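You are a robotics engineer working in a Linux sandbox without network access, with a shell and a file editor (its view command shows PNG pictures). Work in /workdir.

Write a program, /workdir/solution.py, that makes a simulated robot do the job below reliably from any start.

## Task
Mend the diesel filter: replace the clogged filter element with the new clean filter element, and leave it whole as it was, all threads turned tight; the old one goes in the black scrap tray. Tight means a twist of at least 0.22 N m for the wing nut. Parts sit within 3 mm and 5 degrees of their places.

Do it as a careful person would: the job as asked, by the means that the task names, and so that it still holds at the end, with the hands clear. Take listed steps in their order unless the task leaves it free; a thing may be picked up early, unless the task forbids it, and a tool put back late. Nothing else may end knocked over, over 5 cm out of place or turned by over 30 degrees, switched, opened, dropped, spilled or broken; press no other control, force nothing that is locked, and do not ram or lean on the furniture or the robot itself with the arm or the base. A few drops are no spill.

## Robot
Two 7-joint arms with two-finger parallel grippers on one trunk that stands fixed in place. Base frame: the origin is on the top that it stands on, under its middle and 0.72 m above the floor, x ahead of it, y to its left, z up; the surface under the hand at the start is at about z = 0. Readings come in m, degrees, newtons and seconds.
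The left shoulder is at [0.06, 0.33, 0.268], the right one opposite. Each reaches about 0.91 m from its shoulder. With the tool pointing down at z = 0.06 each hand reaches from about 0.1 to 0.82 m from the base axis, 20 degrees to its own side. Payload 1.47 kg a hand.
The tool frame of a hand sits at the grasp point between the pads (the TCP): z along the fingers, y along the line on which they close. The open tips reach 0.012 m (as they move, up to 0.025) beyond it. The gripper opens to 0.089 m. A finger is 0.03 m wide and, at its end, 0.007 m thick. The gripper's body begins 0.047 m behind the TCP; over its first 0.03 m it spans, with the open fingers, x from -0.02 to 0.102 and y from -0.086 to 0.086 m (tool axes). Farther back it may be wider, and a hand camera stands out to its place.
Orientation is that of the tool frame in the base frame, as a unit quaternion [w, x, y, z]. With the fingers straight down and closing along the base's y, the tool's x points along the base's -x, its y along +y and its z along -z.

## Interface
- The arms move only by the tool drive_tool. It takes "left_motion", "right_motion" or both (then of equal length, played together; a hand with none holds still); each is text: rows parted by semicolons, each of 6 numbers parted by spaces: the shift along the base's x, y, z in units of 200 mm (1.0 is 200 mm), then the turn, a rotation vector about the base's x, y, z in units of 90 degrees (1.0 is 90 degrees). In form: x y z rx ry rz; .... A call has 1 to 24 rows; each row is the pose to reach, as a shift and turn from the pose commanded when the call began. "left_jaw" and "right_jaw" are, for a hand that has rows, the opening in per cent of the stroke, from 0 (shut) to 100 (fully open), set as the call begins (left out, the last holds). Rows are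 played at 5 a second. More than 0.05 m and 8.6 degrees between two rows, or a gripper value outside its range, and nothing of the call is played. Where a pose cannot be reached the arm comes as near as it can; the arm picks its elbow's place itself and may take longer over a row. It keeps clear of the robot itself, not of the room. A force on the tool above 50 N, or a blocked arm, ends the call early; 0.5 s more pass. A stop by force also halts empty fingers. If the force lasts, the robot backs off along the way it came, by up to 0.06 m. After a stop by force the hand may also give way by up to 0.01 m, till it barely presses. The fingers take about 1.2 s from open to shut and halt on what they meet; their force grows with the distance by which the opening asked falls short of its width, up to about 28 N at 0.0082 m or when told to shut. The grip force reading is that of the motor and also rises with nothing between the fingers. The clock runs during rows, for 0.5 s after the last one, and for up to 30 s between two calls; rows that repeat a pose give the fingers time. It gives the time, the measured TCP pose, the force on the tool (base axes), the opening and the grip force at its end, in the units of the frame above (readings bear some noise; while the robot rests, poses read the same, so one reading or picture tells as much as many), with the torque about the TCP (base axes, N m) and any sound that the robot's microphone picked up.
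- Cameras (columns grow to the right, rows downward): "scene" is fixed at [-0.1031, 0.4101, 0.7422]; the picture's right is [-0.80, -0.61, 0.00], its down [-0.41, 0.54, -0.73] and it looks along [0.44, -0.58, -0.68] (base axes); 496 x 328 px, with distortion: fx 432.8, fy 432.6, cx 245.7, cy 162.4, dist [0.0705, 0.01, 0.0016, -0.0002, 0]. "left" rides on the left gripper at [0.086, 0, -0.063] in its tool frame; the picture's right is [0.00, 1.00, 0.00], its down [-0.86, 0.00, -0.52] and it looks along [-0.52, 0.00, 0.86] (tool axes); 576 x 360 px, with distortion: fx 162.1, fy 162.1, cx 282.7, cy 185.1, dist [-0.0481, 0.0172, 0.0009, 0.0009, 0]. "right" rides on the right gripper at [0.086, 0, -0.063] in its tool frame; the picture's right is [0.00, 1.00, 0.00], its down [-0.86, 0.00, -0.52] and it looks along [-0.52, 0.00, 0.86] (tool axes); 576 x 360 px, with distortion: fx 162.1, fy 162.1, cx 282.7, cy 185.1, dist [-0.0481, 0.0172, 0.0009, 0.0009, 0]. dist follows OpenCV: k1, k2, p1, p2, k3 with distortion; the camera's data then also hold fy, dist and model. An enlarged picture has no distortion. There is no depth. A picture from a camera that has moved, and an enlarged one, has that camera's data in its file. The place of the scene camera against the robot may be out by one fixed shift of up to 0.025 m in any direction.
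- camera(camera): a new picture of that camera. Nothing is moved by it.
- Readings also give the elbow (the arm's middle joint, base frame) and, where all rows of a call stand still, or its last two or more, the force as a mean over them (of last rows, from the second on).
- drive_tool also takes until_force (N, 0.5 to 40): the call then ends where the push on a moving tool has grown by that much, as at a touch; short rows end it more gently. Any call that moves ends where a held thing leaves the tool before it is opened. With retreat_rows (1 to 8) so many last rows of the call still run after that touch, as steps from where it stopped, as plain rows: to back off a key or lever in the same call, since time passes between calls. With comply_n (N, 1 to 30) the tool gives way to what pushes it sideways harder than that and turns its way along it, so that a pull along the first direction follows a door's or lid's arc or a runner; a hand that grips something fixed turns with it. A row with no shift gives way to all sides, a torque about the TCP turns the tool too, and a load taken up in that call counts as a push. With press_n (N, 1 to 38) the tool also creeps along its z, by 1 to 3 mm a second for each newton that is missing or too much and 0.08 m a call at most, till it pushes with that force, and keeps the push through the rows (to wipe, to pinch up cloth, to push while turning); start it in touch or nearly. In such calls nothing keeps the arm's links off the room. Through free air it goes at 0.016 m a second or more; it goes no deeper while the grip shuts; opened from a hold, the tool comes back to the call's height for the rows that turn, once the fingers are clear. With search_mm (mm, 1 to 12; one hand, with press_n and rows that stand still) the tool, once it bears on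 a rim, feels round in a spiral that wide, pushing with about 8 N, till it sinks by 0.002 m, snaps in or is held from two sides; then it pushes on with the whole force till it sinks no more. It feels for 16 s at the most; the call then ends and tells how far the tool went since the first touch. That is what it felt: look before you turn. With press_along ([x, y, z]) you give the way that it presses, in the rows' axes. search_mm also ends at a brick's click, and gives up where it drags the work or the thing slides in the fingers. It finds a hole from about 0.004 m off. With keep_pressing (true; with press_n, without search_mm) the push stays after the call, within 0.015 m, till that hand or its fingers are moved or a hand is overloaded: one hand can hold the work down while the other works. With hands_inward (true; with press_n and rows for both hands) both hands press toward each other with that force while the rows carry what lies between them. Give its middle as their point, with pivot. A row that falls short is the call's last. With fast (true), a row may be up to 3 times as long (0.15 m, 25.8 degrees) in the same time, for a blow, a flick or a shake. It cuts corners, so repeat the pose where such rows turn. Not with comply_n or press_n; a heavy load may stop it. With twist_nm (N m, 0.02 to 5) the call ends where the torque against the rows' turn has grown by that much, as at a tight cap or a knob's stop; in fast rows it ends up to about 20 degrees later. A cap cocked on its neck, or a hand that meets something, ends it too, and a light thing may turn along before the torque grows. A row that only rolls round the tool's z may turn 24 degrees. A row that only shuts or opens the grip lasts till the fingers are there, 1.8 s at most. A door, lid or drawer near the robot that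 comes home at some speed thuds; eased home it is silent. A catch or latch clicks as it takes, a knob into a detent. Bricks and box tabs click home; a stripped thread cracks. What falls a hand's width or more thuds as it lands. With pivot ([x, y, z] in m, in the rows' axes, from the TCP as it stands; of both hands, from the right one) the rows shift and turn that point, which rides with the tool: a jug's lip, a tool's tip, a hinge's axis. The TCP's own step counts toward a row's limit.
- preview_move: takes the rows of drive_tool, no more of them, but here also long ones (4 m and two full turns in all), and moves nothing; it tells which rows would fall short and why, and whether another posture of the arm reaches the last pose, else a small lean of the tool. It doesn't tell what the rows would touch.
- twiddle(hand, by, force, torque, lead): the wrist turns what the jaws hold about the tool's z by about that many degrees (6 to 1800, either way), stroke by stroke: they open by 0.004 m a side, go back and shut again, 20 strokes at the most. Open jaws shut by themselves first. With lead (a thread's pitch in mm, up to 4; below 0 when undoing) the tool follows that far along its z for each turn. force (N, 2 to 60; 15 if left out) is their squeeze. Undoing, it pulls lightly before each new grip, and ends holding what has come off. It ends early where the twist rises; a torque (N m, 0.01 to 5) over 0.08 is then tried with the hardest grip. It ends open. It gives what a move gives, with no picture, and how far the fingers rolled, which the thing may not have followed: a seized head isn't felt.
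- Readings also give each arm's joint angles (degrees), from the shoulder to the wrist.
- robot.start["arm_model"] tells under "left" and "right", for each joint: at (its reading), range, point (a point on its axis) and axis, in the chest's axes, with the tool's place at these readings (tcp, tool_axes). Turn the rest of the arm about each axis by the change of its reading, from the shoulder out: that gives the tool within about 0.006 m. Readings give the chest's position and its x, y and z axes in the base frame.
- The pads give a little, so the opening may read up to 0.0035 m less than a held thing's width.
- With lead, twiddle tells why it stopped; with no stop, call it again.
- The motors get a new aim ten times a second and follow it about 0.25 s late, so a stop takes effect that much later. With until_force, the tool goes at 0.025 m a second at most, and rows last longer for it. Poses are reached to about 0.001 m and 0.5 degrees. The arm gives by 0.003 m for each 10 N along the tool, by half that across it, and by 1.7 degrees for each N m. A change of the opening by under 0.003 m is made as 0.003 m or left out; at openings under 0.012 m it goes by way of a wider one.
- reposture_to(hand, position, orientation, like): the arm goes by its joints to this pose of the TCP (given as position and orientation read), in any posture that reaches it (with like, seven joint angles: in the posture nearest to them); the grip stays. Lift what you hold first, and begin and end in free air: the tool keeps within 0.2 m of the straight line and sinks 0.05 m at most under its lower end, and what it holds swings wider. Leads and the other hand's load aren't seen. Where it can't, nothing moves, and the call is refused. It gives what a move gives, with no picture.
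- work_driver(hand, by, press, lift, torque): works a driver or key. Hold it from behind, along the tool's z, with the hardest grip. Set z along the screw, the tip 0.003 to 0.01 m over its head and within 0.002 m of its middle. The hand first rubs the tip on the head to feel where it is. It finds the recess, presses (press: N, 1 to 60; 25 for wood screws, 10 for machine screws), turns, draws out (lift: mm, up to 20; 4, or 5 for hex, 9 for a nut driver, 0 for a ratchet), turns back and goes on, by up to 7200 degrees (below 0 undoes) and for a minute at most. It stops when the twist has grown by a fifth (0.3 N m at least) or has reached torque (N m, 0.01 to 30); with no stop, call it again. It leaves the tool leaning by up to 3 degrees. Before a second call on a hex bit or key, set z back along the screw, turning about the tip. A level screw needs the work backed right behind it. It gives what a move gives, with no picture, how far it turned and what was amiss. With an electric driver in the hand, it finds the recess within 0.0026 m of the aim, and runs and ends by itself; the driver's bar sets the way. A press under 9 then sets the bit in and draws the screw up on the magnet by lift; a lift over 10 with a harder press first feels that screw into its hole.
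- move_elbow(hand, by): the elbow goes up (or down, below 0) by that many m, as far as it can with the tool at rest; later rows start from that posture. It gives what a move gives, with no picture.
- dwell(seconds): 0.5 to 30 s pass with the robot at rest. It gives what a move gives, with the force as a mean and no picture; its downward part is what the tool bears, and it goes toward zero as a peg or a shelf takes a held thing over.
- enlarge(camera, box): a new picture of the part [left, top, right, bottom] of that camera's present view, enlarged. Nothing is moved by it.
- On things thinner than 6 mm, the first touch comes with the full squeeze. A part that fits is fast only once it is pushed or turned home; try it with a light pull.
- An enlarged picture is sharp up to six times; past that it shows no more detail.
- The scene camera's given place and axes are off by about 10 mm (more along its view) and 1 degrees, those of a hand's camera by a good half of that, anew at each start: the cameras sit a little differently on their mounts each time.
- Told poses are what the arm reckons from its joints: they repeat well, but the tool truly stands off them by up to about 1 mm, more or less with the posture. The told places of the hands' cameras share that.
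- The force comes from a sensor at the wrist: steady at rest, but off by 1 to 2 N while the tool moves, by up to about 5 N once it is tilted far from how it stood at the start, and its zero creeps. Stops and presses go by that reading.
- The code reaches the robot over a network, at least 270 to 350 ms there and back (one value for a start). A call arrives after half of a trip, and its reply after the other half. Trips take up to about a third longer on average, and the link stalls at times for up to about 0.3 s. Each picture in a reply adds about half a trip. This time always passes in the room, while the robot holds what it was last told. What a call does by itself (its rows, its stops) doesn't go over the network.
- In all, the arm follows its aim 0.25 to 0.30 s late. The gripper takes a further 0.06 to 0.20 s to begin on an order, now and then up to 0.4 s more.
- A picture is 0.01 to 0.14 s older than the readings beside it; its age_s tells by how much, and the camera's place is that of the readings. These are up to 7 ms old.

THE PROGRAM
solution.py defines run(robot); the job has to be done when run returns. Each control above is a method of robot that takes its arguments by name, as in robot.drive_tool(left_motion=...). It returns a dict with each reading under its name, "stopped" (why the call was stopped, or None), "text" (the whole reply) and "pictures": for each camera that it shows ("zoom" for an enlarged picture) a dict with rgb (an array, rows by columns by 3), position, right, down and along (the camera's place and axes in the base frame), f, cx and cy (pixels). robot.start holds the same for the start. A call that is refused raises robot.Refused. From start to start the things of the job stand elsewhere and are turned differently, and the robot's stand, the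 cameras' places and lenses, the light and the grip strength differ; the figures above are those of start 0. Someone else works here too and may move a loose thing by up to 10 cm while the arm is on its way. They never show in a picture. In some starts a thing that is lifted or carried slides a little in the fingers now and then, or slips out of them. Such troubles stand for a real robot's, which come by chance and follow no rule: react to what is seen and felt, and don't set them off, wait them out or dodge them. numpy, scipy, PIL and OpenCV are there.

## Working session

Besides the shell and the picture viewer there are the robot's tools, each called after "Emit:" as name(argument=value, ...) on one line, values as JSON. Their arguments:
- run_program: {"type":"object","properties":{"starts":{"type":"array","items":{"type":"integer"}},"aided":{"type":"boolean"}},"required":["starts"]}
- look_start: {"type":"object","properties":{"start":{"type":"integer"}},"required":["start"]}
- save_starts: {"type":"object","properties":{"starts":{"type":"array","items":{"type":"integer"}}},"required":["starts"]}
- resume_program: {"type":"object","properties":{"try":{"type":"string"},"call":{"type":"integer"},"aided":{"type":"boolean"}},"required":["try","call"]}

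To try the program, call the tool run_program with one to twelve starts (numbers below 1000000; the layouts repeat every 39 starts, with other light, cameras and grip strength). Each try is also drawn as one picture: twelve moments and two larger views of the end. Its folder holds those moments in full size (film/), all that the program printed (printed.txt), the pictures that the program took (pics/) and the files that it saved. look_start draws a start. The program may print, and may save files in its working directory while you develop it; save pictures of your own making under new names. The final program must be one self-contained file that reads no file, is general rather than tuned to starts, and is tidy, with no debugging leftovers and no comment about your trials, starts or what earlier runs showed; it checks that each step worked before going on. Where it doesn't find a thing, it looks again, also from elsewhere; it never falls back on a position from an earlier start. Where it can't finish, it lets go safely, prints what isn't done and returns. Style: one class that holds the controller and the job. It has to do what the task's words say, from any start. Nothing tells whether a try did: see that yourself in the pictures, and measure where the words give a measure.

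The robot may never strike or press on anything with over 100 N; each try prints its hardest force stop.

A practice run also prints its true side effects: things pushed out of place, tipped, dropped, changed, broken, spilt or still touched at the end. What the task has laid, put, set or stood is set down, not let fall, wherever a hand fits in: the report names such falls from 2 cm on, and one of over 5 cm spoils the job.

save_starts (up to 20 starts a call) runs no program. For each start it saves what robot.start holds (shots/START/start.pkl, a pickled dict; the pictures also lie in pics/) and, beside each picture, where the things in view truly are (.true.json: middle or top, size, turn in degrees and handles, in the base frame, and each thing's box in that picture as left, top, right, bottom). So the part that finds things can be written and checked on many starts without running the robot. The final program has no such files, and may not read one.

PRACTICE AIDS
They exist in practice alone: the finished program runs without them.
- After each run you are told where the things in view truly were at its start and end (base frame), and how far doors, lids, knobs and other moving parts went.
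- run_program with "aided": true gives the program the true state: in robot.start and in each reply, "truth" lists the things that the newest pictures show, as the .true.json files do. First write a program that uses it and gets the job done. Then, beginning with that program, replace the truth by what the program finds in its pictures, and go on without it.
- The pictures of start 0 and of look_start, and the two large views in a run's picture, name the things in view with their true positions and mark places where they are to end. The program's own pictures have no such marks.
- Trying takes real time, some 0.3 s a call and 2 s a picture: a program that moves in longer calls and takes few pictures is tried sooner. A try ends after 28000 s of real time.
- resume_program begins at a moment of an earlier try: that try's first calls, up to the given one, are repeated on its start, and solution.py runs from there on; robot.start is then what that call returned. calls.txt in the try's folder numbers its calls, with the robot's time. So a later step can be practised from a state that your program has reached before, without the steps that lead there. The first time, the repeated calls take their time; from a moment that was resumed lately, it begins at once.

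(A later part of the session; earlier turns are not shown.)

Emit:
run_program(starts=[0,8,10,13,6,17,5,20,25,16,28,30], aided=true)

```text
start 0: the program ran to its end; ended at 1153 s after 541 calls; force stops 0; side effects: none; picture: runs/026_start0/film.png
truly, at the start (base frame, m): filter bowl middle [0.197, 0.002, 0.076], turned -107.0 degrees; clean filter element middle [0.344, 0.205, 0.038], turned 158.0 degrees; filter lid middle [0.197, 0.002, 0.091], turned -107.0 degrees; wing nut middle [0.197, 0.002, 0.147], turned -107.0 degrees; scrap top [0.273, -0.27, 0.004], turned -109.0 degrees; leaflet middle [0.632, -0.092, 0.133], turned -88.0 degrees; black scrap tray middle [0.273, -0.27, 0.02], turned -109.0 degrees
truly, at the end (base frame, m): filter bowl middle [0.197, 0.002, 0.076], turned -107.0 degrees; clean filter element middle [0.344, 0.205, 0.038], turned 158.0 degrees; filter lid middle [0.197, 0.002, 0.091], turned -107.0 degrees; wing nut middle [0.296, -0.008, 0.012], turned -123.0 degrees; scrap top [0.273, -0.27, 0.004], turned -109.0 degrees; black scrap tray middle [0.273, -0.27, 0.02], turned -109.0 degrees; leaflet middle [0.632, -0.092, 0.133], turned -88.0 degrees

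start 8: the program ran to its end; ended at 915 s after 429 calls; force stops 0; side effects: none; picture: runs/026_start8/film.png
truly, at the start (base frame, m): filter bowl middle [0.195, 0.075, 0.076], turned -64.0 degrees; clean filter element middle [0.37, 0.116, 0.038], turned 147.0 degrees; filter lid middle [0.195, 0.075, 0.091], turned -64.0 degrees; wing nut middle [0.195, 0.075, 0.147], turned -64.0 degrees; scrap top [0.222, -0.18, 0.004], turned -60.0 degrees; leaflet middle [0.588, 0.024, 0.133], turned -109.0 degrees; black scrap tray middle [0.222, -0.18, 0.02], turned -60.0 degrees
truly, at the end (base frame, m): filter bowl middle [0.195, 0.075, 0.076], turned -64.0 degrees; clean filter element middle [0.37, 0.116, 0.038], turned 147.0 degrees; filter lid middle [0.195, 0.075, 0.091], turned -64.0 degrees; wing nut middle [0.196, -0.097, 0.012], turned 3.0 degrees; scrap top [0.221, -0.181, 0.004], turned -60.0 degrees; black scrap tray middle [0.221, -0.181, 0.02], turned -60.0 degrees; leaflet middle [0.588, 0.024, 0.133], turned -109.0 degrees

start 10: the program ran to its end; ended at 1186 s after 539 calls; force stops 2, the hardest at 50 N; side effects: none; picture: runs/026_start10/film.png
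truly, at the start (base frame, m): filter bowl middle [0.178, -0.041, 0.076], turned -82.0 degrees; clean filter element middle [0.267, 0.15, 0.038], turned -166.0 degrees; filter lid middle [0.178, -0.041, 0.091], turned -82.0 degrees; wing nut middle [0.178, -0.041, 0.147], turned -82.0 degrees; scrap top [0.23, -0.233, 0.004], turned -80.0 degrees; leaflet middle [0.551, -0.128, 0.133], turned -93.0 degrees; black scrap tray middle [0.23, -0.233, 0.02], turned -80.0 degrees
truly, at the end (base frame, m): filter bowl middle [0.171, -0.029, 0.076], turned -78.0 degrees; clean filter element middle [0.267, 0.15, 0.038], turned -166.0 degrees; filter lid middle [0.171, -0.03, 0.091], turned -79.0 degrees; wing nut middle [0.371, -0.109, 0.012], turned 145.0 degrees; scrap top [0.23, -0.237, 0.004], turned -80.0 degrees; leaflet middle [0.551, -0.128, 0.133], turned -93.0 degrees; black scrap tray middle [0.23, -0.237, 0.02], turned -80.0 degrees

start 13: the program ran to its end; ended at 1259 s after 570 calls; force stops 0; side effects: none; picture: runs/026_start13/film.png
truly, at the start (base frame, m): filter bowl middle [0.229, -0.253, 0.076], turned -61.0 degrees; clean filter element middle [0.347, -0.135, 0.038], turned -58.0 degrees; filter lid middle [0.229, -0.253, 0.091], turned -61.0 degrees; wing nut middle [0.229, -0.253, 0.147], turned -61.0 degrees; scrap top [0.467, -0.313, 0.004], turned -54.0 degrees; leaflet middle [0.532, -0.014, 0.133], turned -25.0 degrees; black scrap tray middle [0.467, -0.313, 0.02], turned -54.0 degrees
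truly, at the end (base frame, m): filter bowl middle [0.229, -0.254, 0.076], turned -61.0 degrees; clean filter element middle [0.347, -0.134, 0.038], turned -58.0 degrees; filter lid middle [0.229, -0.254, 0.091], turned -61.0 degrees; scrap top [0.467, -0.313, 0.004], turned -54.0 degrees; black scrap tray middle [0.467, -0.313, 0.02], turned -54.0 degrees; leaflet middle [0.532, -0.014, 0.133], turned -25.0 degrees

start 6: the program ran to its end; ended at 1141 s after 638 calls; force stops 0; side effects: ff cup was dropped, not set down; picture: runs/026_start6/film.png
truly, at the start (base frame, m): filter bowl middle [0.24, -0.246, 0.076], turned -132.0 degrees; clean filter element middle [0.176, -0.02, 0.038], turned -93.0 degrees; filter lid middle [0.24, -0.246, 0.091], turned -132.0 degrees; wing nut middle [0.24, -0.246, 0.147], turned -132.0 degrees; scrap top [0.265, -0.462, 0.004], turned -88.0 degrees; leaflet middle [0.559, -0.102, 0.133], turned -108.0 degrees; black scrap tray middle [0.265, -0.462, 0.02], turned -88.0 degrees
truly, at the end (base frame, m): filter bowl middle [0.24, -0.246, 0.076], turned -132.0 degrees; clean filter element middle [0.176, -0.02, 0.038], turned -93.0 degrees; brass clamp cup middle [0.269, -0.158, 0.019], turned -53.0 degrees; filter lid middle [0.47, -0.44, 0.045], turned -157.0 degrees; wing nut middle [0.331, -0.06, 0.012], turned -131.0 degrees; clogged filter element middle [0.24, -0.246, 0.06], turned -132.0 degrees; scrap top [0.265, -0.462, 0.004], turned -88.0 degrees; leaflet middle [0.559, -0.102, 0.133], turned -108.0 degrees

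start 17: the program ran to its end; ended at 1140 s after 590 calls; force stops 0; side effects: ff cup was dropped, not set down; picture: runs/026_start17/film.png
truly, at the start (base frame, m): filter bowl middle [0.148, -0.15, 0.076], turned -116.0 degrees; clean filter element middle [0.302, -0.233, 0.038], turned 44.0 degrees; filter lid middle [0.148, -0.15, 0.091], turned -116.0 degrees; wing nut middle [0.148, -0.15, 0.147], turned -116.0 degrees; scrap top [0.278, -0.417, 0.004], turned -102.0 degrees; leaflet middle [0.612, -0.118, 0.133], turned -81.0 degrees; black scrap tray middle [0.278, -0.417, 0.02], turned -102.0 degrees
truly, at the end (base frame, m): filter bowl middle [0.147, -0.15, 0.076], turned -116.0 degrees; clean filter element middle [0.303, -0.233, 0.038], turned 44.0 degrees; brass clamp cup middle [0.311, 0.099, 0.008], turned 74.0 degrees; filter lid middle [0.322, -0.041, 0.045], turned -139.0 degrees; wing nut middle [0.19, 0.05, 0.012], turned -118.0 degrees; clogged filter element middle [0.148, -0.151, 0.06], turned -116.0 degrees; scrap top [0.275, -0.421, 0.004], turned -103.0 degrees; leaflet middle [0.612, -0.118, 0.133], turned -81.0 degrees

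start 5: the program ran to its end; ended at 470 s after 259 calls; force stops 0; side effects: none; picture: runs/026_start5/film.png
truly, at the start (base frame, m): filter bowl middle [0.196, -0.139, 0.076], turned -92.0 degrees; clean filter element middle [0.215, 0.03, 0.038], turned -29.0 degrees; filter lid middle [0.196, -0.139, 0.091], turned -92.0 degrees; wing nut middle [0.196, -0.139, 0.147], turned -92.0 degrees; scrap top [0.319, -0.341, 0.004], turned -60.0 degrees; leaflet middle [0.586, -0.134, 0.133], turned -76.0 degrees; black scrap tray middle [0.319, -0.341, 0.02], turned -60.0 degrees
truly, at the end (base frame, m): filter bowl middle [0.196, -0.139, 0.076], turned -92.0 degrees; clean filter element middle [0.215, 0.03, 0.038], turned -29.0 degrees; brass clamp cup middle [0.196, -0.139, 0.105], turned -92.0 degrees; filter lid middle [0.499, 0.022, 0.036], turned 20.0 degrees; wing nut middle [0.34, 0.01, 0.012], turned -139.0 degrees; clogged filter element middle [0.196, -0.139, 0.06], turned -92.0 degrees; scrap top [0.319, -0.341, 0.004], turned -60.0 degrees

start 20: the program ran to its end; ended at 967 s after 458 calls; force stops 0; side effects: ff lid was dropped, not set down; picture: runs/026_start20/film.png
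truly, at the start (base frame, m): filter bowl middle [0.283, -0.2, 0.076], turned -58.0 degrees; clean filter element middle [0.167, 0.046, 0.038], turned -154.0 degrees; filter lid middle [0.283, -0.2, 0.091], turned -58.0 degrees; wing nut middle [0.283, -0.2, 0.147], turned -58.0 degrees; scrap top [0.234, -0.411, 0.004], turned -104.0 degrees; leaflet middle [0.582, -0.097, 0.133], turned -76.0 degrees; black scrap tray middle [0.234, -0.411, 0.02], turned -104.0 degrees
truly, at the end (base frame, m): filter bowl middle [0.283, -0.2, 0.076], turned -58.0 degrees; clean filter element middle [0.167, 0.046, 0.038], turned -154.0 degrees; brass clamp cup middle [0.283, -0.2, 0.105], turned -58.0 degrees; filter lid middle [0.321, 0.0, 0.045], turned -66.0 degrees; wing nut middle [0.441, -0.33, 0.012], turned -29.0 degrees; clogged filter element middle [0.283, -0.2, 0.06], turned -58.0 degrees; scrap top [0.234, -0.411, 0.004], turned -104.0 degrees; leaflet middle [0.636, -0.087, 0.133], turned -87.0 degrees

start 25: the program ran to its end; ended at 669 s after 314 calls; force stops 0; side effects: none; picture: runs/026_start25/film.png
truly, at the start (base frame, m): filter bowl middle [0.224, -0.175, 0.076], turned -45.0 degrees; clean filter element middle [0.147, 0.006, 0.038], turned 156.0 degrees; filter lid middle [0.224, -0.175, 0.091], turned -45.0 degrees; wing nut middle [0.224, -0.175, 0.147], turned -45.0 degrees; scrap top [0.235, -0.391, 0.004], turned -109.0 degrees; black scrap tray middle [0.235, -0.391, 0.02], turned -109.0 degrees
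truly, at the end (base frame, m): filter bowl middle [0.224, -0.175, 0.076], turned -45.0 degrees; clean filter element middle [0.147, 0.006, 0.038], turned 156.0 degrees; brass clamp cup middle [0.224, -0.175, 0.105], turned -45.0 degrees; filter lid middle [0.166, 0.266, 0.036], turned -27.0 degrees; wing nut middle [0.31, 0.011, 0.012], turned 64.0 degrees; clogged filter element middle [0.224, -0.175, 0.06], turned -45.0 degrees; scrap top [0.235, -0.391, 0.004], turned -109.0 degrees

start 16: the program ran to its end; ended at 778 s after 423 calls; force stops 0; side effects: ff element was dropped, not set down; picture: runs/026_start16/film.png
truly, at the start (base frame, m): filter bowl middle [0.291, -0.255, 0.076], turned -135.0 degrees; clean filter element middle [0.221, -0.08, 0.038], turned -107.0 degrees; filter lid middle [0.291, -0.255, 0.091], turned -135.0 degrees; wing nut middle [0.291, -0.255, 0.147], turned -135.0 degrees; scrap top [0.236, -0.474, 0.004], turned -81.0 degrees; leaflet middle [0.629, -0.318, 0.133], turned -95.0 degrees; black scrap tray middle [0.236, -0.474, 0.02], turned -81.0 degrees
truly, at the end (base frame, m): filter bowl middle [0.291, -0.255, 0.076], turned -135.0 degrees; clean filter element middle [0.351, -0.059, 0.038], turned -139.0 degrees; filter lid middle [0.291, -0.255, 0.091], turned -135.0 degrees; wing nut middle [0.291, -0.255, 0.147], turned -135.0 degrees; scrap top [0.236, -0.474, 0.004], turned -81.0 degrees; leaflet middle [0.629, -0.318, 0.133], turned -95.0 degrees

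start 28: the program ran to its end; ended at 783 s after 426 calls; force stops 0; side effects: ff element was dropped, not set down; picture: runs/026_start28/film.png
truly, at the start (base frame, m): filter bowl middle [0.364, -0.197, 0.076], turned -96.0 degrees; clean filter element middle [0.095, -0.048, 0.038], turned 116.0 degrees; filter lid middle [0.364, -0.197, 0.091], turned -96.0 degrees; wing nut middle [0.364, -0.197, 0.147], turned -96.0 degrees; scrap top [0.297, -0.403, 0.004], turned -45.0 degrees; black scrap tray middle [0.297, -0.403, 0.02], turned -45.0 degrees; leaflet middle [0.572, -0.046, 0.133], turned -35.0 degrees
truly, at the end (base frame, m): filter bowl middle [0.364, -0.197, 0.076], turned -96.0 degrees; clean filter element middle [0.51, -0.34, 0.038], turned 67.0 degrees; filter lid middle [0.364, -0.197, 0.091], turned -96.0 degrees; wing nut middle [0.364, -0.197, 0.147], turned -96.0 degrees; scrap top [0.297, -0.403, 0.004], turned -45.0 degrees; leaflet middle [0.574, -0.046, 0.133], turned -35.0 degrees; black scrap tray middle [0.297, -0.403, 0.02], turned -45.0 degrees

start 30: the program ran to its end; ended at 535 s after 277 calls; force stops 0; side effects: none; picture: runs/026_start30/film.png
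truly, at the start (base frame, m): filter bowl middle [0.206, 0.011, 0.076], turned -63.0 degrees; clean filter element middle [0.045, 0.125, 0.038], turned -1.0 degrees; filter lid middle [0.206, 0.011, 0.091], turned -63.0 degrees; wing nut middle [0.206, 0.011, 0.147], turned -63.0 degrees; scrap top [0.254, -0.271, 0.004], turned -99.0 degrees; leaflet middle [0.513, -0.068, 0.133], turned -75.0 degrees; black scrap tray middle [0.254, -0.271, 0.02], turned -99.0 degrees
truly, at the end (base frame, m): filter bowl middle [0.206, 0.011, 0.076], turned -63.0 degrees; clean filter element middle [0.045, 0.125, 0.038], turned -1.0 degrees; brass clamp cup middle [0.29, -0.46, 0.008], turned -164.0 degrees; filter lid middle [0.41, -0.391, 0.045], turned -155.0 degrees; wing nut middle [0.241, 0.211, 0.012], turned -98.0 degrees; clogged filter element middle [0.276, -0.256, 0.042], turned 112.0 degrees; scrap top [0.254, -0.271, 0.004], turned -99.0 degrees; black scrap tray middle [0.254, -0.271, 0.02], turned -99.0 degrees; leaflet middle [0.513, -0.068, 0.133], turned -75.0 degrees
```

```bash
cd /workdir && for d in runs/026_*; do echo "== $d"; grep -E "LIES|RECOVERED|FAIL|STOP|KEY|Error|HARNESS| hold " $d/log.txt | grep -vE "hold fitting|heard thud" | sed -E 's/ p=\[.*//; s/#[0-9]+ +//; s/; the commanded.*//; s/hold (\w+) \[[^]]*\]/\1/; s/release /r/; s/, .\[.*//; s/hand out of reach, approached as far as the arm can//' | cut -c1-105 | awk '{k=$0; sub(/^ *[0-9]+ /,"",k); if(k!=p)print; p=k}' | head -40; done > dev/o.txt; wc -l dev/o.txt; cat dev/o.txt
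```

```text
320 dev/o.txt
== runs/026_start0
 332 LIES nut ([0.343, 0.014, 0.012], 0, -35.0
 367 RECOVERED
 377 LIES nut ([0.356, -0.103, 0.012], 0, 40.0
 418 RECOVERED
 429 LIES nut ([0.328, 0.023, 0.009], 90, -157.0
 439 righting roll -60 tilt 0 r60 merit -0.9
 539 RECOVERED
 550 LIES nut ([0.278, -0.145, 0.008], 122, -137.0
 564 moving roll -49 tilt 0 r0 merit -1.8
 613 righting roll -31 tilt 0 r60 merit 35.0
 681 RECOVERED
 696 LIES nut ([0.415, 0.08, 0.009], 90, -35.0
 706 righting roll -6 tilt 0 r60 merit 35.0
 773 RECOVERED
 784 LIES nut ([0.296, -0.008, 0.012], 0, -123.0
 795 moving roll 44 tilt -33 r-33 merit -2.9
 827 FAIL pick_up the wing nut is not where it was
 844 moving roll 44 tilt -33 r-33 merit -2.9
 876 FAIL pick_up the wing nut is not where it was
 892 moving roll 44 tilt -33 r-33 merit -2.9
 904 FAIL pick_up the wing nut is not where it was
 921 moving roll 44 tilt -33 r-33 merit -2.9
 952 FAIL pick_up the wing nut is not where it was
 970 moving roll 44 tilt -33 r-33 merit -2.9
1002 FAIL pick_up the wing nut is not where it was
1019 moving roll 44 tilt -33 r-33 merit -2.9
1051 FAIL pick_up the wing nut is not where it was
1068 moving roll 44 tilt -33 r-33 merit -2.9
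1102 FAIL pick_up the wing nut is not where it was
1119 moving roll 44 tilt -33 r-33 merit -2.9
1152 FAIL pick_up the wing nut is not where it was
    s.attempt(s.get,name); s.say('RECOVERED')
    raise RuntimeError(f"the {thing.label} is not where it was")
RuntimeError: the wing nut is not where it was
== runs/026_start10
 390 LIES nut ([0.307, 0.126, 0.009], 90, 59.0
 403 righting roll 91 tilt 0 r60 merit 10.0
 517 RECOVERED
 536 LIES nut ([0.204, -0.115, 0.016], 167, -82.0
 582 moving roll 97 tilt -20 r-20 merit -3.8
 611 STOP stopped in row 2 (right hand): the force on the tool passed its limit at 50 N (the readings are
 611 FAIL pick_up stopped in row 2 (right hand): the force on the tool passed its limit at 50 N (the read
 617 moving roll 127 tilt 0 r0 merit -8.4
 631 FAIL pick_up the open fingers have met something
 636 moving roll -93 tilt 33 r33 merit -10.6
 648 KEY the right forearm leant on something, up to 45 N 
 648 STOP stopped in row 12 (right hand): the arm was blocked (forearm on something outside)
 648 FAIL pick_up stopped in row 12 (right hand): the arm was blocked (forearm on something outside)
 652 moving roll -93 tilt 33 r33 merit -10.6
 707 righting roll 90 tilt 0 r60 merit 35.0
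 788 RECOVERED
 805 LIES nut ([0.319, -0.227, 0.009], 90, -57.0
 825 moving roll 11 tilt 0 r0 merit -3.3
 869 moving roll 115 tilt 0 r0 merit -1.3
 903 STOP stopped in row 2 (right hand): the force on the tool passed its limit at 50 N (the readings are
 903 FAIL pick_up stopped in row 2 (right hand): the force on the tool passed its limit at 50 N (the read
 908 moving roll 5 tilt 0 r0 merit -2.4
 937 STOP stopped in row 9 (right hand): the held thing left the tool
 937 FAIL set_down the part has slipped from the fingers
 956 moving roll 61 tilt -33 r-33 merit -1.1
 983 STOP stopped in row 5 (right hand): the held thing left the tool
 983 FAIL set_down the part has slipped from the fingers
1008 moving roll 10 tilt -33 r-33 merit -0.7
1084 righting roll -4 tilt 0 r60 merit 33.9
1158 RECOVERED
== runs/026_start13
 377 LIES nut ([0.445, -0.147, 0.008], 122, -15.0
 386 moving roll 106 tilt -20 r-20 merit -3.5
 429 righting roll 11 tilt -33 r60 merit 26.8
 500 RECOVERED
 510 LIES nut ([0.424, -0.167, 0.008], 122, 174.0
 522 moving roll 14 tilt 0 r0 merit -2.0
 588 righting roll -19 tilt 0 r60 merit 35.0
 664 RECOVERED
 683 LIES nut ([0.293, 0.103, 0.009], 90, 56.0
 723 moving roll -99 tilt -33 r-33 merit -1.2
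 756 STOP stopped in row 3 (right hand): the held thing left the tool
 756 FAIL pick_up the part has slipped from the fingers
 809 moving roll -97 tilt -33 r-33 merit -0.9
 877 righting roll 127 tilt 0 r60 merit 35.0
 957 RECOVERED
 968 LIES nut ([0.329, -0.17, 0.012], 180, 8.0
1042 moving roll -19 tilt 0 r0 merit -3.1
1052 FAIL pick_up the wing nut is not where it was
1068 moving roll -19 tilt 0 r0 merit -3.2
1104 FAIL pick_up the wing nut is not where it was
1121 moving roll -19 tilt 0 r0 merit -2.9
1131 FAIL pick_up the wing nut is not where it was
1148 moving roll -19 tilt 0 r0 merit -2.8
1158 FAIL pick_up the wing nut is not where it was
1174 moving roll -19 tilt 0 r0 merit -3.1
1183 FAIL pick_up the wing nut is not where it was
1200 moving roll -19 tilt 0 r0 merit -2.7
1209 FAIL pick_up the wing nut is not where it was
1224 moving roll -19 tilt 0 r0 merit -2.7
1234 FAIL pick_up the wing nut is not where it was
1249 moving roll -19 tilt 0 r0 merit -2.7
1258 FAIL pick_up the wing nut is not where it was
    s.attempt(s.get,name); s.say('RECOVERED')
    raise RuntimeError(f"the {thing.label} is not where it was")
RuntimeError: the wing nut is not where it was
== runs/026_start16
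 123 STOP stopped in row 6 (right hand): the held thing left the tool
 123 HARNESS the part has slipped from the fingers
 154 RECOVERED
 163 LIES new ([0.489, -0.236, 0.027], 90, -103.0
 221 righting roll 140 tilt -20 r60 merit 15.5
 289 FAIL pick_up the fingers have missed their hold
 298 FAIL pick_up the clean element is not where it was
 336 RECOVERED
 346 LIES new ([0.318, -0.057, 0.038], 180, 82.0
 385 RECOVERED
 394 LIES new ([0.376, -0.118, 0.038], 180, 148.0
 423 STOP stopped in row 4 (left hand): the held thing left the tool
 423 FAIL pick_up the part has slipped from the fingers
 456 RECOVERED
 465 LIES new ([0.334, -0.161, 0.043], 163, 128.0
 497 RECOVERED
 510 LIES new ([0.342, -0.34, 0.027], 90, -13.0
 537 righting roll 100 tilt -20 r60 merit 1.5
 565 STOP stopped in row 8 (right hand): the held thing left the tool
 565 FAIL set_down the part has slipped from the fingers
 578 righting roll 34 tilt -20 r60 merit 35.0
 639 RECOVERED
 642 STOP stopped in row 10 (right hand): the held thing left the tool
 642 HARNESS the part has slipped from the fingers
 677 RECOVERED
 685 LIES new None
 716 RECOVERED
 726 LIES new ([0.304, -0.066, 0.038], 180, -123.0
 757 RECOVERED
== runs/026_start17
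 358 STOP stopped in row 7 (right hand): the held thing left the tool
 358 FAIL lift_from_stud the part has slipped from the fingers
 419 LIES cup ([0.255, -0.051, 0.008], 0, 165.0
 458 RECOVERED
 473 LIES cup ([0.454, -0.162, 0.008], 180, -104.0
 485 moving roll -147 tilt 0 r0 merit -2.0
 513 STOP stopped in row 8 (right hand): the held thing left the tool
 513 FAIL set_down the part has slipped from the fingers
 530 moving roll -5 tilt 0 r0 merit -0.6
 572 righting roll -15 tilt -33 r50 merit 26.6
 623 FAIL pick_up the clamp cup is not where it was
 654 RECOVERED
 664 LIES cup None
 678 moving roll -144 tilt 20 r20 merit -3.1
 724 righting roll 1 tilt -33 r24 merit 26.5
 764 righting roll 10 tilt -33 r50 merit 26.5
 821 RECOVERED
 833 LIES cup ([0.426, -0.156, 0.008], 180, -134.0
 850 righting roll -75 tilt -33 r24 merit 9.5
 888 righting roll 2 tilt -32 r50 merit 26.5
 952 RECOVERED
 963 LIES cup ([0.236, -0.185, 0.008], 180, -55.0
 973 moving roll -101 tilt 33 r33 merit -2.8
1020 righting roll 4 tilt -33 r24 merit 26.5
1058 righting roll -6 tilt -33 r50 merit 26.5
1119 RECOVERED
== runs/026_start20
 376 LIES lid ([0.455, 0.304, 0.036], 93, -118.0
 431 righting roll 42 tilt -25 r60 merit 35.0
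 499 FAIL pick_up the fingers have missed their hold
 508 FAIL pick_up the lid is not where it was
 547 RECOVERED
 561 LIES lid ([0.429, -0.448, 0.036], 93, 31.0
 588 moving roll 39 tilt 0 r0 merit -0.5
 635 righting roll -30 tilt -23 r60 merit 35.0
 713 RECOVERED
 725 LIES lid ([0.322, 0.214, 0.036], 93, 2.0
 752 righting roll 66 tilt -23 r60 merit 35.0
 824 RECOVERED
 834 LIES lid ([0.34, 0.025, 0.036], 93, 44.0
 864 righting roll -83 tilt -23 r60 merit 35.0
 944 RECOVERED
== runs/026_start25
 417 LIES lid ([0.278, 0.223, 0.036], 93, 151.0
 475 moving roll 84 tilt -33 r-33 merit -16.5
 492 KEY left  row 1 (row 1: the arm would meet the robot's body; short by 0.018 m and 0.0 degrees)
 492 FAIL pick_up the arm could not follow its way
 496 moving roll -98 tilt 33 r33 merit -18.9
 521 KEY left  row 7 (row 7: the arm would meet the robot's body; short by 0.009 m and 0.0 degrees)
 521 FAIL pick_up the arm could not follow its way
 526 moving roll 82 tilt -33 r-33 merit -30.7
 554 KEY left  row 7 (row 7: the arm would meet the robot's body; short by 0.009 m and 0.0 degrees)
 554 FAIL pick_up the arm could not follow its way
 559 moving roll -98 tilt 33 r33 merit -33.0
 587 KEY left  row 7 (row 7: the arm would meet the robot's body; short by 0.009 m and 0.0 degrees)
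 587 FAIL pick_up the arm could not follow its way
 592 moving roll 82 tilt -33 r-33 merit -33.2
 617 KEY left  row 7 (row 7: the arm would meet the robot's body; short by 0.007 m and 0.0 degrees)
 617 FAIL pick_up the arm could not follow its way
 622 moving roll -98 tilt 33 r33 merit -33.7
 648 KEY left  row 7 (row 7: the arm would meet the robot's body; short by 0.009 m and 0.0 degrees)
 648 FAIL pick_up the arm could not follow its way
 653 moving roll -98 tilt 33 r33 merit -33.7
 659 KEY left  row 4 (row 4: the arm would meet the robot's body; short by 0.007 m and 0.0 degrees)
 659 FAIL pick_up the arm could not follow its way
 663 moving roll -98 tilt 33 r33 merit -33.7
 669 KEY left  row 4 (row 4: the arm would meet the robot's body; short by 0.007 m and 0.0 degrees)
 669 FAIL pick_up the arm could not follow its way
    s.attempt(s.get,name); s.say('RECOVERED')
    raise RuntimeError(stopped or "the arm could not follow its way")
RuntimeError: the arm could not follow its way
== runs/026_start28
 106 LIES new ([0.312, 0.053, 0.038], 0, -147.0
 142 RECOVERED
 157 LIES new ([0.472, -0.147, 0.038], 0, 155.0
 188 RECOVERED
 204 LIES new ([0.31, 0.019, 0.038], 0, -39.0
 241 RECOVERED
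 256 LIES new ([0.251, -0.048, 0.038], 0, -153.0
 283 RECOVERED
 294 LIES new ([0.393, -0.317, 0.03], 97, -164.0
 321 righting roll 83 tilt -14 r60 merit 5.3
 330 FAIL pick_up the clean element is not where it was
 347 righting roll 82 tilt -18 r60 merit 6.0
 355 FAIL pick_up the clean element is not where it was
 372 righting roll 81 tilt -18 r60 merit 4.8
 381 FAIL pick_up the clean element is not where it was
 397 righting roll 82 tilt -18 r60 merit 6.1
 465 FAIL pick_up the fingers have missed their hold
 474 FAIL pick_up the clean element is not where it was
 509 RECOVERED
 522 LIES new ([0.46, -0.251, 0.027], 90, 60.0
 534 righting roll 41 tilt -20 r60 merit 12.5
 595 RECOVERED
 605 LIES new ([0.481, -0.259, 0.027], 90, 90.0
 615 righting roll 10 tilt -20 r60 merit 14.0
 673 RECOVERED
 690 LIES new ([0.241, -0.049, 0.038], 0, 143.0
 720 RECOVERED
 730 LIES new ([0.24, -0.04, 0.038], 0, 140.0
 760 RECOVERED
== runs/026_start30
 462 LIES old ([0.352, -0.049, 0.038], 0, -98.0
 528 RECOVERED
== runs/026_start5
 373 FAIL pick_up the fingers have missed their hold
 382 FAIL pick_up the lid is not where it was
 431 LIES lid ([0.499, 0.022, 0.036], 93, 20.0
 445 moving roll -70 tilt -20 r-20 merit -46.5
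 445 FAIL pick_up there is no room to take the lid
 451 moving roll -70 tilt -20 r-20 merit -46.5
 451 FAIL pick_up there is no room to take the lid
 454 moving roll -70 tilt -20 r-20 merit -46.5
 454 FAIL pick_up there is no room to take the lid
 457 moving roll -70 tilt -20 r-20 merit -46.5
 457 FAIL pick_up there is no room to take the lid
 461 moving roll -70 tilt -20 r-20 merit -46.5
 461 FAIL pick_up there is no room to take the lid
 464 moving roll -70 tilt -20 r-20 merit -46.5
 464 FAIL pick_up there is no room to take the lid
 467 moving roll -70 tilt -20 r-20 merit -46.5
 467 FAIL pick_up there is no room to take the lid
 470 moving roll -70 tilt -20 r-20 merit -46.5
 470 FAIL pick_up there is no room to take the lid
    s.attempt(s.get,name); s.say('RECOVERED')
    raise RuntimeError(f"there is no room to take the {thing.label}")
RuntimeError: there is no room to take the lid
== runs/026_start6
 440 LIES cup ([0.384, 0.031, 0.008], 180, -32.0
 455 righting roll -31 tilt -33 r24 merit 26.5
 492 righting roll 10 tilt -33 r50 merit 26.5
 554 RECOVERED
 565 LIES cup ([0.305, 0.088, 0.008], 180, -57.0
 575 righting roll -51 tilt -33 r50 merit 26.5
 615 righting roll 7 tilt -33 r50 merit 26.5
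 676 RECOVERED
 688 LIES cup ([0.369, 0.015, 0.014], 122, -107.0
 702 moving roll -1 tilt 0 r0 merit -0.5
 736 righting roll 18 tilt -33 r50 merit 21.2
 785 FAIL pick_up the clamp cup is not where it was
 817 RECOVERED
 828 LIES cup ([0.269, -0.158, 0.019], 87, -53.0
 862 FAIL put_on the clamp cup is not to be seen
    s.attempt(s.get,name); s.say('RECOVERED')
    raise RuntimeError(f"the {THINGS[name].label} is not to be seen")
RuntimeError: the clamp cup is not to be seen
== runs/026_start8
 393 LIES nut ([0.302, -0.102, 0.012], 0, -141.0
 435 RECOVERED
 444 LIES nut ([0.327, 0.27, 0.012], 0, -156.0
 482 RECOVERED
 495 LIES nut ([0.293, -0.102, 0.012], 0, -144.0
 536 RECOVERED
 545 LIES nut ([0.232, 0.167, 0.013], 11, -121.0
 558 moving roll -139 tilt 33 r33 merit -3.2
 642 RECOVERED
 654 LIES nut ([0.186, 0.218, 0.009], 90, 86.0
 666 righting roll -99 tilt 0 r60 merit -2.7
 781 RECOVERED
 797 LIES nut ([0.196, -0.097, 0.012], 0, 3.0
 872 FAIL pick_up the open fingers have met something
 885 KEY the right forearm leant on something, up to 32 N 
 885 STOP stopped in row 7 (right hand): the arm was blocked (forearm on something outside)
 885 FAIL pick_up stopped in row 7 (right hand): the arm was blocked (forearm on something outside)
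 887 KEY the right forearm leant on something, up to 10 N 
 888 KEY the right forearm leant on something, up to 54 N 
 888 STOP stopped in row 2 (right hand): the arm was blocked (forearm on something outside)
 888 FAIL back_off stopped in row 2 (right hand): the arm was blocked (forearm on something outside)
 890 KEY the right forearm leant on something, up to 10 N 
 892 KEY the right forearm leant on something, up to 5 N 
 894 KEY the right forearm leant on something, up to 41 N 
 894 STOP stopped in row 3 (right hand): the arm was blocked (forearm on something outside)
 894 FAIL pick_up stopped in row 3 (right hand): the arm was blocked (forearm on something outside)
 896 KEY the right forearm leant on something, up to 9 N 
 897 KEY the right forearm leant on something, up to 6 N 
 899 KEY the right forearm leant on something, up to 45 N 
 899 STOP stopped in row 3 (right hand): the arm was blocked (forearm on something outside)
 899 FAIL pick_up stopped in row 3 (right hand): the arm was blocked (forearm on something outside)
 901 KEY the right forearm leant on something, up to 6 N 
 902 KEY the right forearm leant on something, up to 5 N 
 905 KEY the right forearm leant on something, up to 57 N 
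 905 STOP stopped in row 3 (right hand): the arm was blocked
 905 FAIL pick_up stopped in row 3 (right hand): the arm was blocked
 907 KEY the right forearm leant on something, up to 47 N 
 910 KEY the right forearm leant on something, up to 54 N 
 910 STOP stopped in row 2 (right hand): the arm was blocked (forearm on something outside)
 910 FAIL pick_up stopped in row 2 (right hand): the arm was blocked (forearm on something outside)
```

```bash
cd /workdir && cat > dev/f.sh <<'EOF'
# f.sh run start t0 t1 [exclude] [width]
awk -v a=$3 -v b=$4 '$1+0>=a && $1+0<=b' /workdir/runs/$1_start$2/log.txt | grep -vE "${5:- NO }" | sed -E 's/#[0-9]+ +//; s/; the commanded.*measured one//; s/\(the readings are from after the stop\)//' | cut -c1-${6:-190}
EOF
echo S8; sh dev/f.sh 026 8 845 890 " NO |KEY" 240; echo S10;  sh dev/f.sh 026 10 582 650 " NO " 240; sh dev/f.sh 026 10 869 905 " NO " 240
```

```text
S8
 845 elbow [ 24.1 -26.7  19.   85.8  10.  119.4  44.3]
 866 elbow [ 38.8 -26.3  24.8 167.2  17.   38.2  45.5]
 866 fit[100] nut ok s=0.51 c=0.63 [195.5 -97.0 0.0] y2 t0 err=[-0.5 0.0 -0.5] tilt=0
 872 feel 3 to z 26.5 TOUCH p=[195.8 -96.4 63.5] yaw=-178 roll=58 tilt=-0 F=[-0.4  0.   1.7] Tz=0.00 gap=43.3 j3=26
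 872 FAIL pick_up the open fingers have met something p=[195.8 -96.4 63.5] yaw=-178 roll=58 tilt=-0 F=[-0.4  0.   1.7] Tz=0.00 gap=43.3 j3=26
 872 back_off
 875 elbow [ 38.5 -21.9  25.4 168.3  17.8  32.7  45. ]
 878 put_on nut
 878 choose nut {'right': (35, -23), 'left': (35, 35)}
 878 use right
 878 fetch nut
 878 pick_up nut
 878 hold fitting [195.5 -97.0 26.5] roll -123 tilt 0 release 0 merit -14.5
 883 elbow [ 50.9 -40.5   8.  155.    5.6  65.5  -4.5]
 885 STOP stopped in row 7 (right hand): the arm was blocked (forearm on something outside)
 885 FAIL pick_up stopped in row 7 (right hand): the arm was blocked (forearm on something outside) p=[196.5 -97.5 203.8] yaw=-82 roll=-38 tilt=-0 F=[-0.5  0.3  0.6] Tz=-0.01 gap=62.9 j3=-1
 885 back_off
 888 STOP stopped in row 2 (right hand): the arm was blocked (forearm on something outside)
 888 FAIL back_off stopped in row 2 (right hand): the arm was blocked (forearm on something outside) p=[195.5 -97.2 204.5] yaw=-82 roll=-38 tilt=-0 F=[-0.3  0.5  0.4] Tz=-0.01 gap=82.7 j3=-1
 888 back_off
S10
 582 recognise nut
 582 fit[76] nut ok s=0.61 c=0.52 [204.0 -119.3 24.9] y-82 t167 err=[-0.4 -1.7 -2.4] tilt=167
 582 choose nut {'right': (35, -4), 'left': (35, 35)}
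 582 use right
 582 fetch nut
 582 pick_up nut
 582 hold moving [200.2 -113.3 34.4] roll 97 tilt -20 release -20 merit -3.8
 601 fit[77] nut ok s=0.57 c=0.43 [201.2 -115.9 24.9] y-82 t167 err=[-3.2 1.6 -2.4] tilt=167
 609 feel 3 to z 34.4 free p=[197.1 -110.2 34.3] yaw=-220 roll=98 tilt=-20 F=[ 0.2  0.5 -0.3] Tz=0.03 gap=70.4 j3=16
 611 STOP stopped in row 2 (right hand): the force on the tool passed its limit at 50 N ; the commanded pose is now the me
 611 shut p=[199.8 -113.3 39.4] yaw=-222 roll=99 tilt=-20 F=[ 1.9 -4.6 -2.2] Tz=-0.71 gap=37.6 j3=15
 611 FAIL pick_up stopped in row 2 (right hand): the force on the tool passed its limit at 50 N  p=[199.8 -113.3 39.4] yaw=-222 roll=99 tilt=-20 F=[ 1.9 -4.6 -2.2] Tz=-0.71 gap=37.6 j3=15
 611 back_off
 617 put_on nut
 617 choose nut {'right': (35, -4), 'left': (35, 35)}
 617 use right
 617 fetch nut
 617 pick_up nut
 617 hold moving [200.7 -112.8 30.7] roll 127 tilt 0 release 0 merit -8.4
 622 elbow [ 44.9 -43.9  10.8 156.5   8.   67.1 119.7]
 624 fit[78] nut ok s=0.57 c=0.57 [203.7 -114.6 24.9] y-83 t167 err=[-1.6 0.9 -2.4] tilt=167
 631 feel 3 to z 30.7 TOUCH p=[204.0 -111.1 37.4] yaw=-250 roll=127 tilt=-1 F=[ 0.9 -2.5  4.6] Tz=0.02 gap=70.0 j3=15
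 631 FAIL pick_up the open fingers have met something p=[204.0 -111.1 37.4] yaw=-250 roll=127 tilt=-1 F=[ 0.9 -2.5  4.6] Tz=0.02 gap=70.0 j3=15
 631 back_off
 636 put_on nut
 636 choose nut {'right': (35, -4), 'left': (35, 35)}
 636 use right
 636 fetch nut
 636 pick_up nut
 636 hold moving [204.2 -111.9 35.1] roll -93 tilt 33 release 33 merit -10.6
 641 elbow [ 43.1 -44.    8.7 137.1   6.4  86.3 119. ]
 648 KEY the right forearm leant on something, up to 45 N 
 648 STOP stopped in row 12 (right hand): the arm was blocked (forearm on something outside)
 648 FAIL pick_up stopped in row 12 (right hand): the arm was blocked (forearm on something outside) p=[221.5 -108.5 325.9] yaw=-110 roll=-16 tilt=21 F=[ 0.4  0.6 -0.4] Tz=0.01 gap=88.8 j3=-21
 648 back_off
 869 fit[89] nut ok s=0.53 c=0.73 [376.1 -352.2 9.0] y56 t90 err=[-1.3 0.4 -0.0] tilt=90
 869 choose nut {'right': (35, -4), 'left': (35, 35)}
 869 use right
 869 fetch nut
 869 pick_up nut
 869 hold moving [388.1 -360.2 32.6] roll 115 tilt 0 release 0 merit -1.3
 883 elbow [-18.6 -30.1  10.  128.5   5.1  81.5  44.5]
 888 elbow [-13.6 -29.3   6.6 128.1   3.   81.1 111.9]
 890 fit[90] nut ok s=0.52 c=0.69 [376.5 -352.5 9.0] y56 t90 err=[-0.9 0.2 -0.0] tilt=90
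 890 fit[90] nut ok s=0.52 c=0.69 [376.5 -352.4 9.0] y56 t90 err=[-0.9 0.2 -0.0] tilt=90
 898 feel 3 to z 32.6 free p=[388.1 -360.9 32.2] yaw=-300 roll=115 tilt=0 F=[ 0.1  0.7 -0.4] Tz=0.02 gap=70.0 j3=10
 903 STOP stopped in row 2 (right hand): the force on the tool passed its limit at 50 N ; the commanded pose is now the me
 903 shut p=[389.4 -360.7 33.2] yaw=-300 roll=115 tilt=0 F=[ 0.3  0.8 -0.5] Tz=0.01 gap=17.6 j3=10
 903 FAIL pick_up stopped in row 2 (right hand): the force on the tool passed its limit at 50 N  p=[389.4 -360.7 33.2] yaw=-300 roll=115 tilt=0 F=[ 0.3  0.8 -0.5] Tz=0.01 gap=17.6 j3=10
 903 back_off
```

```bash
cd /workdir && sh dev/f.sh 026 0 784 830 "zzz" 130 | grep -E " ok |LIES|FAIL|hold" | head; sh dev/f.sh 026 13 968 1055 "zzz" 130 | grep -E " ok |LIES|FAIL|hold|recogn" | head -20;  python3 dev/t15.py | grep 026_ | cut -c1-420; sh dev/f.sh 026 6 828 865 zzz 130 | grep -E "fit" | sort -k5 | tail -8; sh dev/f.sh 026 28 320 332 zzz 130
```

```text
 784 LIES nut ([0.296, -0.008, 0.012], 0, -123.0, '[99.2 -10.4 12.0]')
 795 fit[85] nut ok s=0.55 c=0.61 [296.7 -8.1 0.0] y57 t0 err=[0.7 -0.1 -0.5] tilt=0
 795 fit[85] nut ok s=0.46 c=0.52 [298.7 -10.6 23.0] y-142 t180 err=[2.7 -2.6 -0.5] tilt=0
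 795 hold moving [298.0 -7.8 36.9] roll 44 tilt -33 release -33 merit -2.9
 827 FAIL pick_up the wing nut is not where it was p=[327.6 -3.2 82.4] yaw=-170 roll=41 tilt=-33 F=[ 0.5 -0.1 -0.4] Tz=0.00 gap=69
 968 LIES nut ([0.329, -0.17, 0.012], 180, 8.0, '[99.8 83.4 12.0]')
 980 recognise nut
 980 fit[93] nut ok s=0.41 c=0.65 [327.0 -170.6 0.0] y3 t0 err=[-2.0 -0.6 -0.5] tilt=180
 980 fit[93] nut ok s=0.47 c=0.71 [328.3 -169.4 23.0] y-177 t180 err=[-0.7 0.6 -0.5] tilt=180
 980 fit[94] nut ok s=0.36 c=0.32 [162.8 -302.0 9.0] y39 t90 err=[-158.9 -140.9 -3.0] tilt=180
1010 recognise nut
1010 fit[107] nut ok s=0.41 c=0.65 [448.9 1.7 9.0] y-34 t90 err=[113.5 162.2 -3.0] tilt=180
1010 fit[108] nut ok s=0.38 c=0.98 [315.7 -161.5 9.0] y82 t90 err=[-2.0 6.8 -3.0] tilt=180
1010 fit[113] nut ok s=0.36 c=0.52 [167.2 -239.3 21.1] y117 t123 err=[-153.2 -64.8 2.8] tilt=180
1042 recognise nut
1042 fit[115] nut ok s=0.37 c=0.57 [327.3 -165.0 0.0] y2 t0 err=[-1.7 5.0 -0.5] tilt=180
1042 fit[115] nut ok s=0.35 c=0.43 [328.3 -166.7 14.1] y-149 t123 err=[-5.7 11.6 -4.2] tilt=180
1042 fit[115] nut ok s=0.60 c=0.55 [329.6 -168.7 23.0] y-172 t180 err=[0.6 1.3 -0.5] tilt=180
1042 hold moving [329.6 -168.7 32.6] roll -19 tilt 0 release 0 merit -3.1
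1052 FAIL pick_up the wing nut is not where it was p=[329.5 -169.1 87.5] yaw=-130 roll=-19 tilt=0 F=[ 0.8 -0.2 -0.1] Tz=0.01 gap=7
026_start0 {('nut', 332.0, (0.343, 0.014)): '1', ('nut', 377.0, (0.356, -0.103)): '1', ('nut', 429.0, (0.328, 0.023)): '1', ('nut', 550.0, (0.278, -0.145)): '1', ('nut', 696.0, (0.415, 0.08)): '1', ('nut', 784.0, (0.296, -0.008)): '12101210'}
026_start10 {('nut', 390.0, (0.307, 0.126)): '0', ('nut', 536.0, (0.204, -0.115)): '01', ('nut', 805.0, (0.319, -0.227)): '0', ('nut', 805.0, (0.283, -0.363)): '0', ('nut', 805.0, (0.198, -0.406)): '0'}
026_start13 {('nut', 377.0, (0.445, -0.147)): '0', ('nut', 510.0, (0.424, -0.167)): '0', ('nut', 683.0, (0.293, 0.103)): '-0', ('nut', 683.0, (0.287, 0.113)): '-0', ('nut', 968.0, (0.329, -0.17)): '2-12243222'}
026_start16 {('new', 163.0, (0.489, -0.236)): '0', ('new', 163.0, (0.33, 0.014)): '1', ('new', 346.0, (0.318, -0.057)): '0', ('new', 394.0, (0.376, -0.118)): '00', ('new', 465.0, (0.334, -0.161)): '1', ('new', 510.0, (0.342, -0.34)): '1', ('new', 510.0, (0.312, -0.035)): '0', ('new', 510.0, (0.222, 0.122)): '1', ('new', 726.0, (0.304, -0.066)): '0'}
026_start17 {('cup', 419.0, (0.255, -0.051)): '00', ('cup', 473.0, (0.454, -0.162)): '0', ('cup', 473.0, (0.421, -0.361)): '0', ('cup', 473.0, (0.216, 0.111)): '0', ('cup', 833.0, (0.426, -0.156)): '0', ('cup', 963.0, (0.236, -0.185)): '0'}
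026_start20 {('lid', 376.0, (0.498, 0.362)): '0', ('lid', 376.0, (0.449, 0.313)): '0', ('lid', 561.0, (0.402, -0.464)): '0', ('lid', 725.0, (0.289, 0.216)): '0', ('lid', 834.0, (0.34, 0.025)): '0'}
026_start25 {('lid', 417.0, (0.166, 0.266)): '0'}
026_start28 {('new', 106.0, (0.312, 0.053)): '0', ('new', 157.0, (0.472, -0.147)): '0', ('new', 204.0, (0.31, 0.019)): '0', ('new', 256.0, (0.251, -0.048)): '0', ('new', 294.0, (0.393, -0.317)): '001000', ('new', 294.0, (0.22, 0.009)): '0', ('new', 522.0, (0.46, -0.251)): '0', ('new', 605.0, (0.481, -0.259)): '0', ('new', 690.0, (0.241, -0.049)): '0', ('new', 730.0, (0.24, -0.04)): '0'}
026_start30 {('old', 462.0, (0.352, -0.049)): '0'}
026_start5 {('lid', 431.0, (0.499, 0.022)): '0'}
026_start6 {('cup', 440.0, (0.384, 0.031)): '0', ('cup', 565.0, (0.305, 0.088)): '0', ('cup', 688.0, (0.369, 0.015)): '0', ('cup', 688.0, (0.409, 0.206)): '0', ('cup', 828.0, (0.269, -0.158)): '00-00000000000000000000000000000-0000000'}
026_start8 {('nut', 393.0, (0.302, -0.102)): '1', ('nut', 444.0, (0.327, 0.27)): '1', ('nut', 495.0, (0.293, -0.102)): '0', ('nut', 545.0, (0.232, 0.167)): '-', ('nut', 654.0, (0.186, 0.218)): '0', ('nut', 797.0, (0.196, -0.097)): '1'}
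 848 fit[76] cup NO s=0.27 c=0.20 [276.7 -169.8 16.0] y180 t180 err=[7.7 -11.8 -11.0] tilt=87
 856 fit[78] cup NO s=0.27 c=0.27 [263.1 -159.7 16.0] y-179 t180 err=[-5.9 -1.7 -11.0] tilt=87
 842 fit[73] cup NO s=0.28 c=0.45 [269.1 -168.1 23.0] y180 t180 err=[0.1 -10.1 -4.0] tilt=87
 848 fit[76] cup NO s=0.31 c=0.00 [239.2 -168.1 18.9] y51 t123 err=[-24.6 -14.3 -4.4] tilt=87
 842 fit[73] cup NO s=0.31 c=0.49 [276.6 -150.8 25.9] y109 t123 err=[14.0 9.3 2.6] tilt=87
 856 fit[79] cup NO s=0.32 c=0.00 [256.8 -228.8 25.9] y150 t123 err=[-8.9 -65.0 2.6] tilt=87
 842 fit[74] cup NO s=0.33 c=0.00 [258.2 -238.5 25.9] y125 t123 err=[-5.3 -76.6 2.6] tilt=87
 862 fit[81] cup NO s=0.40 c=0.24 [275.4 -154.1 18.9] y140 t123 err=[10.7 9.1 -4.4] tilt=87
 321 recognise new
 321 fit[52] new NO s=0.08 c=0.61 [43.0 -504.9 0.0] y-0 t0 err=[-350.0 -187.9 7.5] tilt=97
 321 fit[52] new NO s=0.21 c=0.03 [35.9 -585.7 27.0] y135 t90 err=[-330.5 -242.4 -3.0] tilt=97
 321 fit[53] new NO s=0.13 c=0.48 [367.0 -320.3 0.0] y0 t0 err=[-26.0 -3.3 7.5] tilt=97
 321 fit[53] new ok s=0.69 c=0.97 [398.8 -354.6 21.0] y-171 t84 err=[-0.1 -0.8 -5.3] tilt=97
 321 choose new {'right': (35, 35), 'left': (35, -55)}
 321 use right
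 321 fetch new
 321 pick_up new
 321 hold righting [393.2 -319.6 31.8] roll 83 tilt -14 release 60 merit 5.3
 330 fit[54] new NO s=0.15 c=0.33 [374.0 -337.8 0.0] y-1 t0 err=[-19.0 -20.8 7.5] tilt=97
 330 fit[54] new NO s=0.24 c=0.71 [387.5 -340.2 27.0] y180 t90 err=[-5.4 14.3 -3.0] tilt=97
 330 fit[54] new NO s=0.26 c=0.74 [398.3 -337.3 21.0] y-171 t84 err=[-0.6 16.6 -5.3] tilt=97
 330 FAIL pick_up the clean element is not where it was p=[395.4 -333.1 84.8] yaw=-261 roll=80 tilt=-14 F=[-0.3 -0.3  0.1] Tz=0.00
 330 back_off
```

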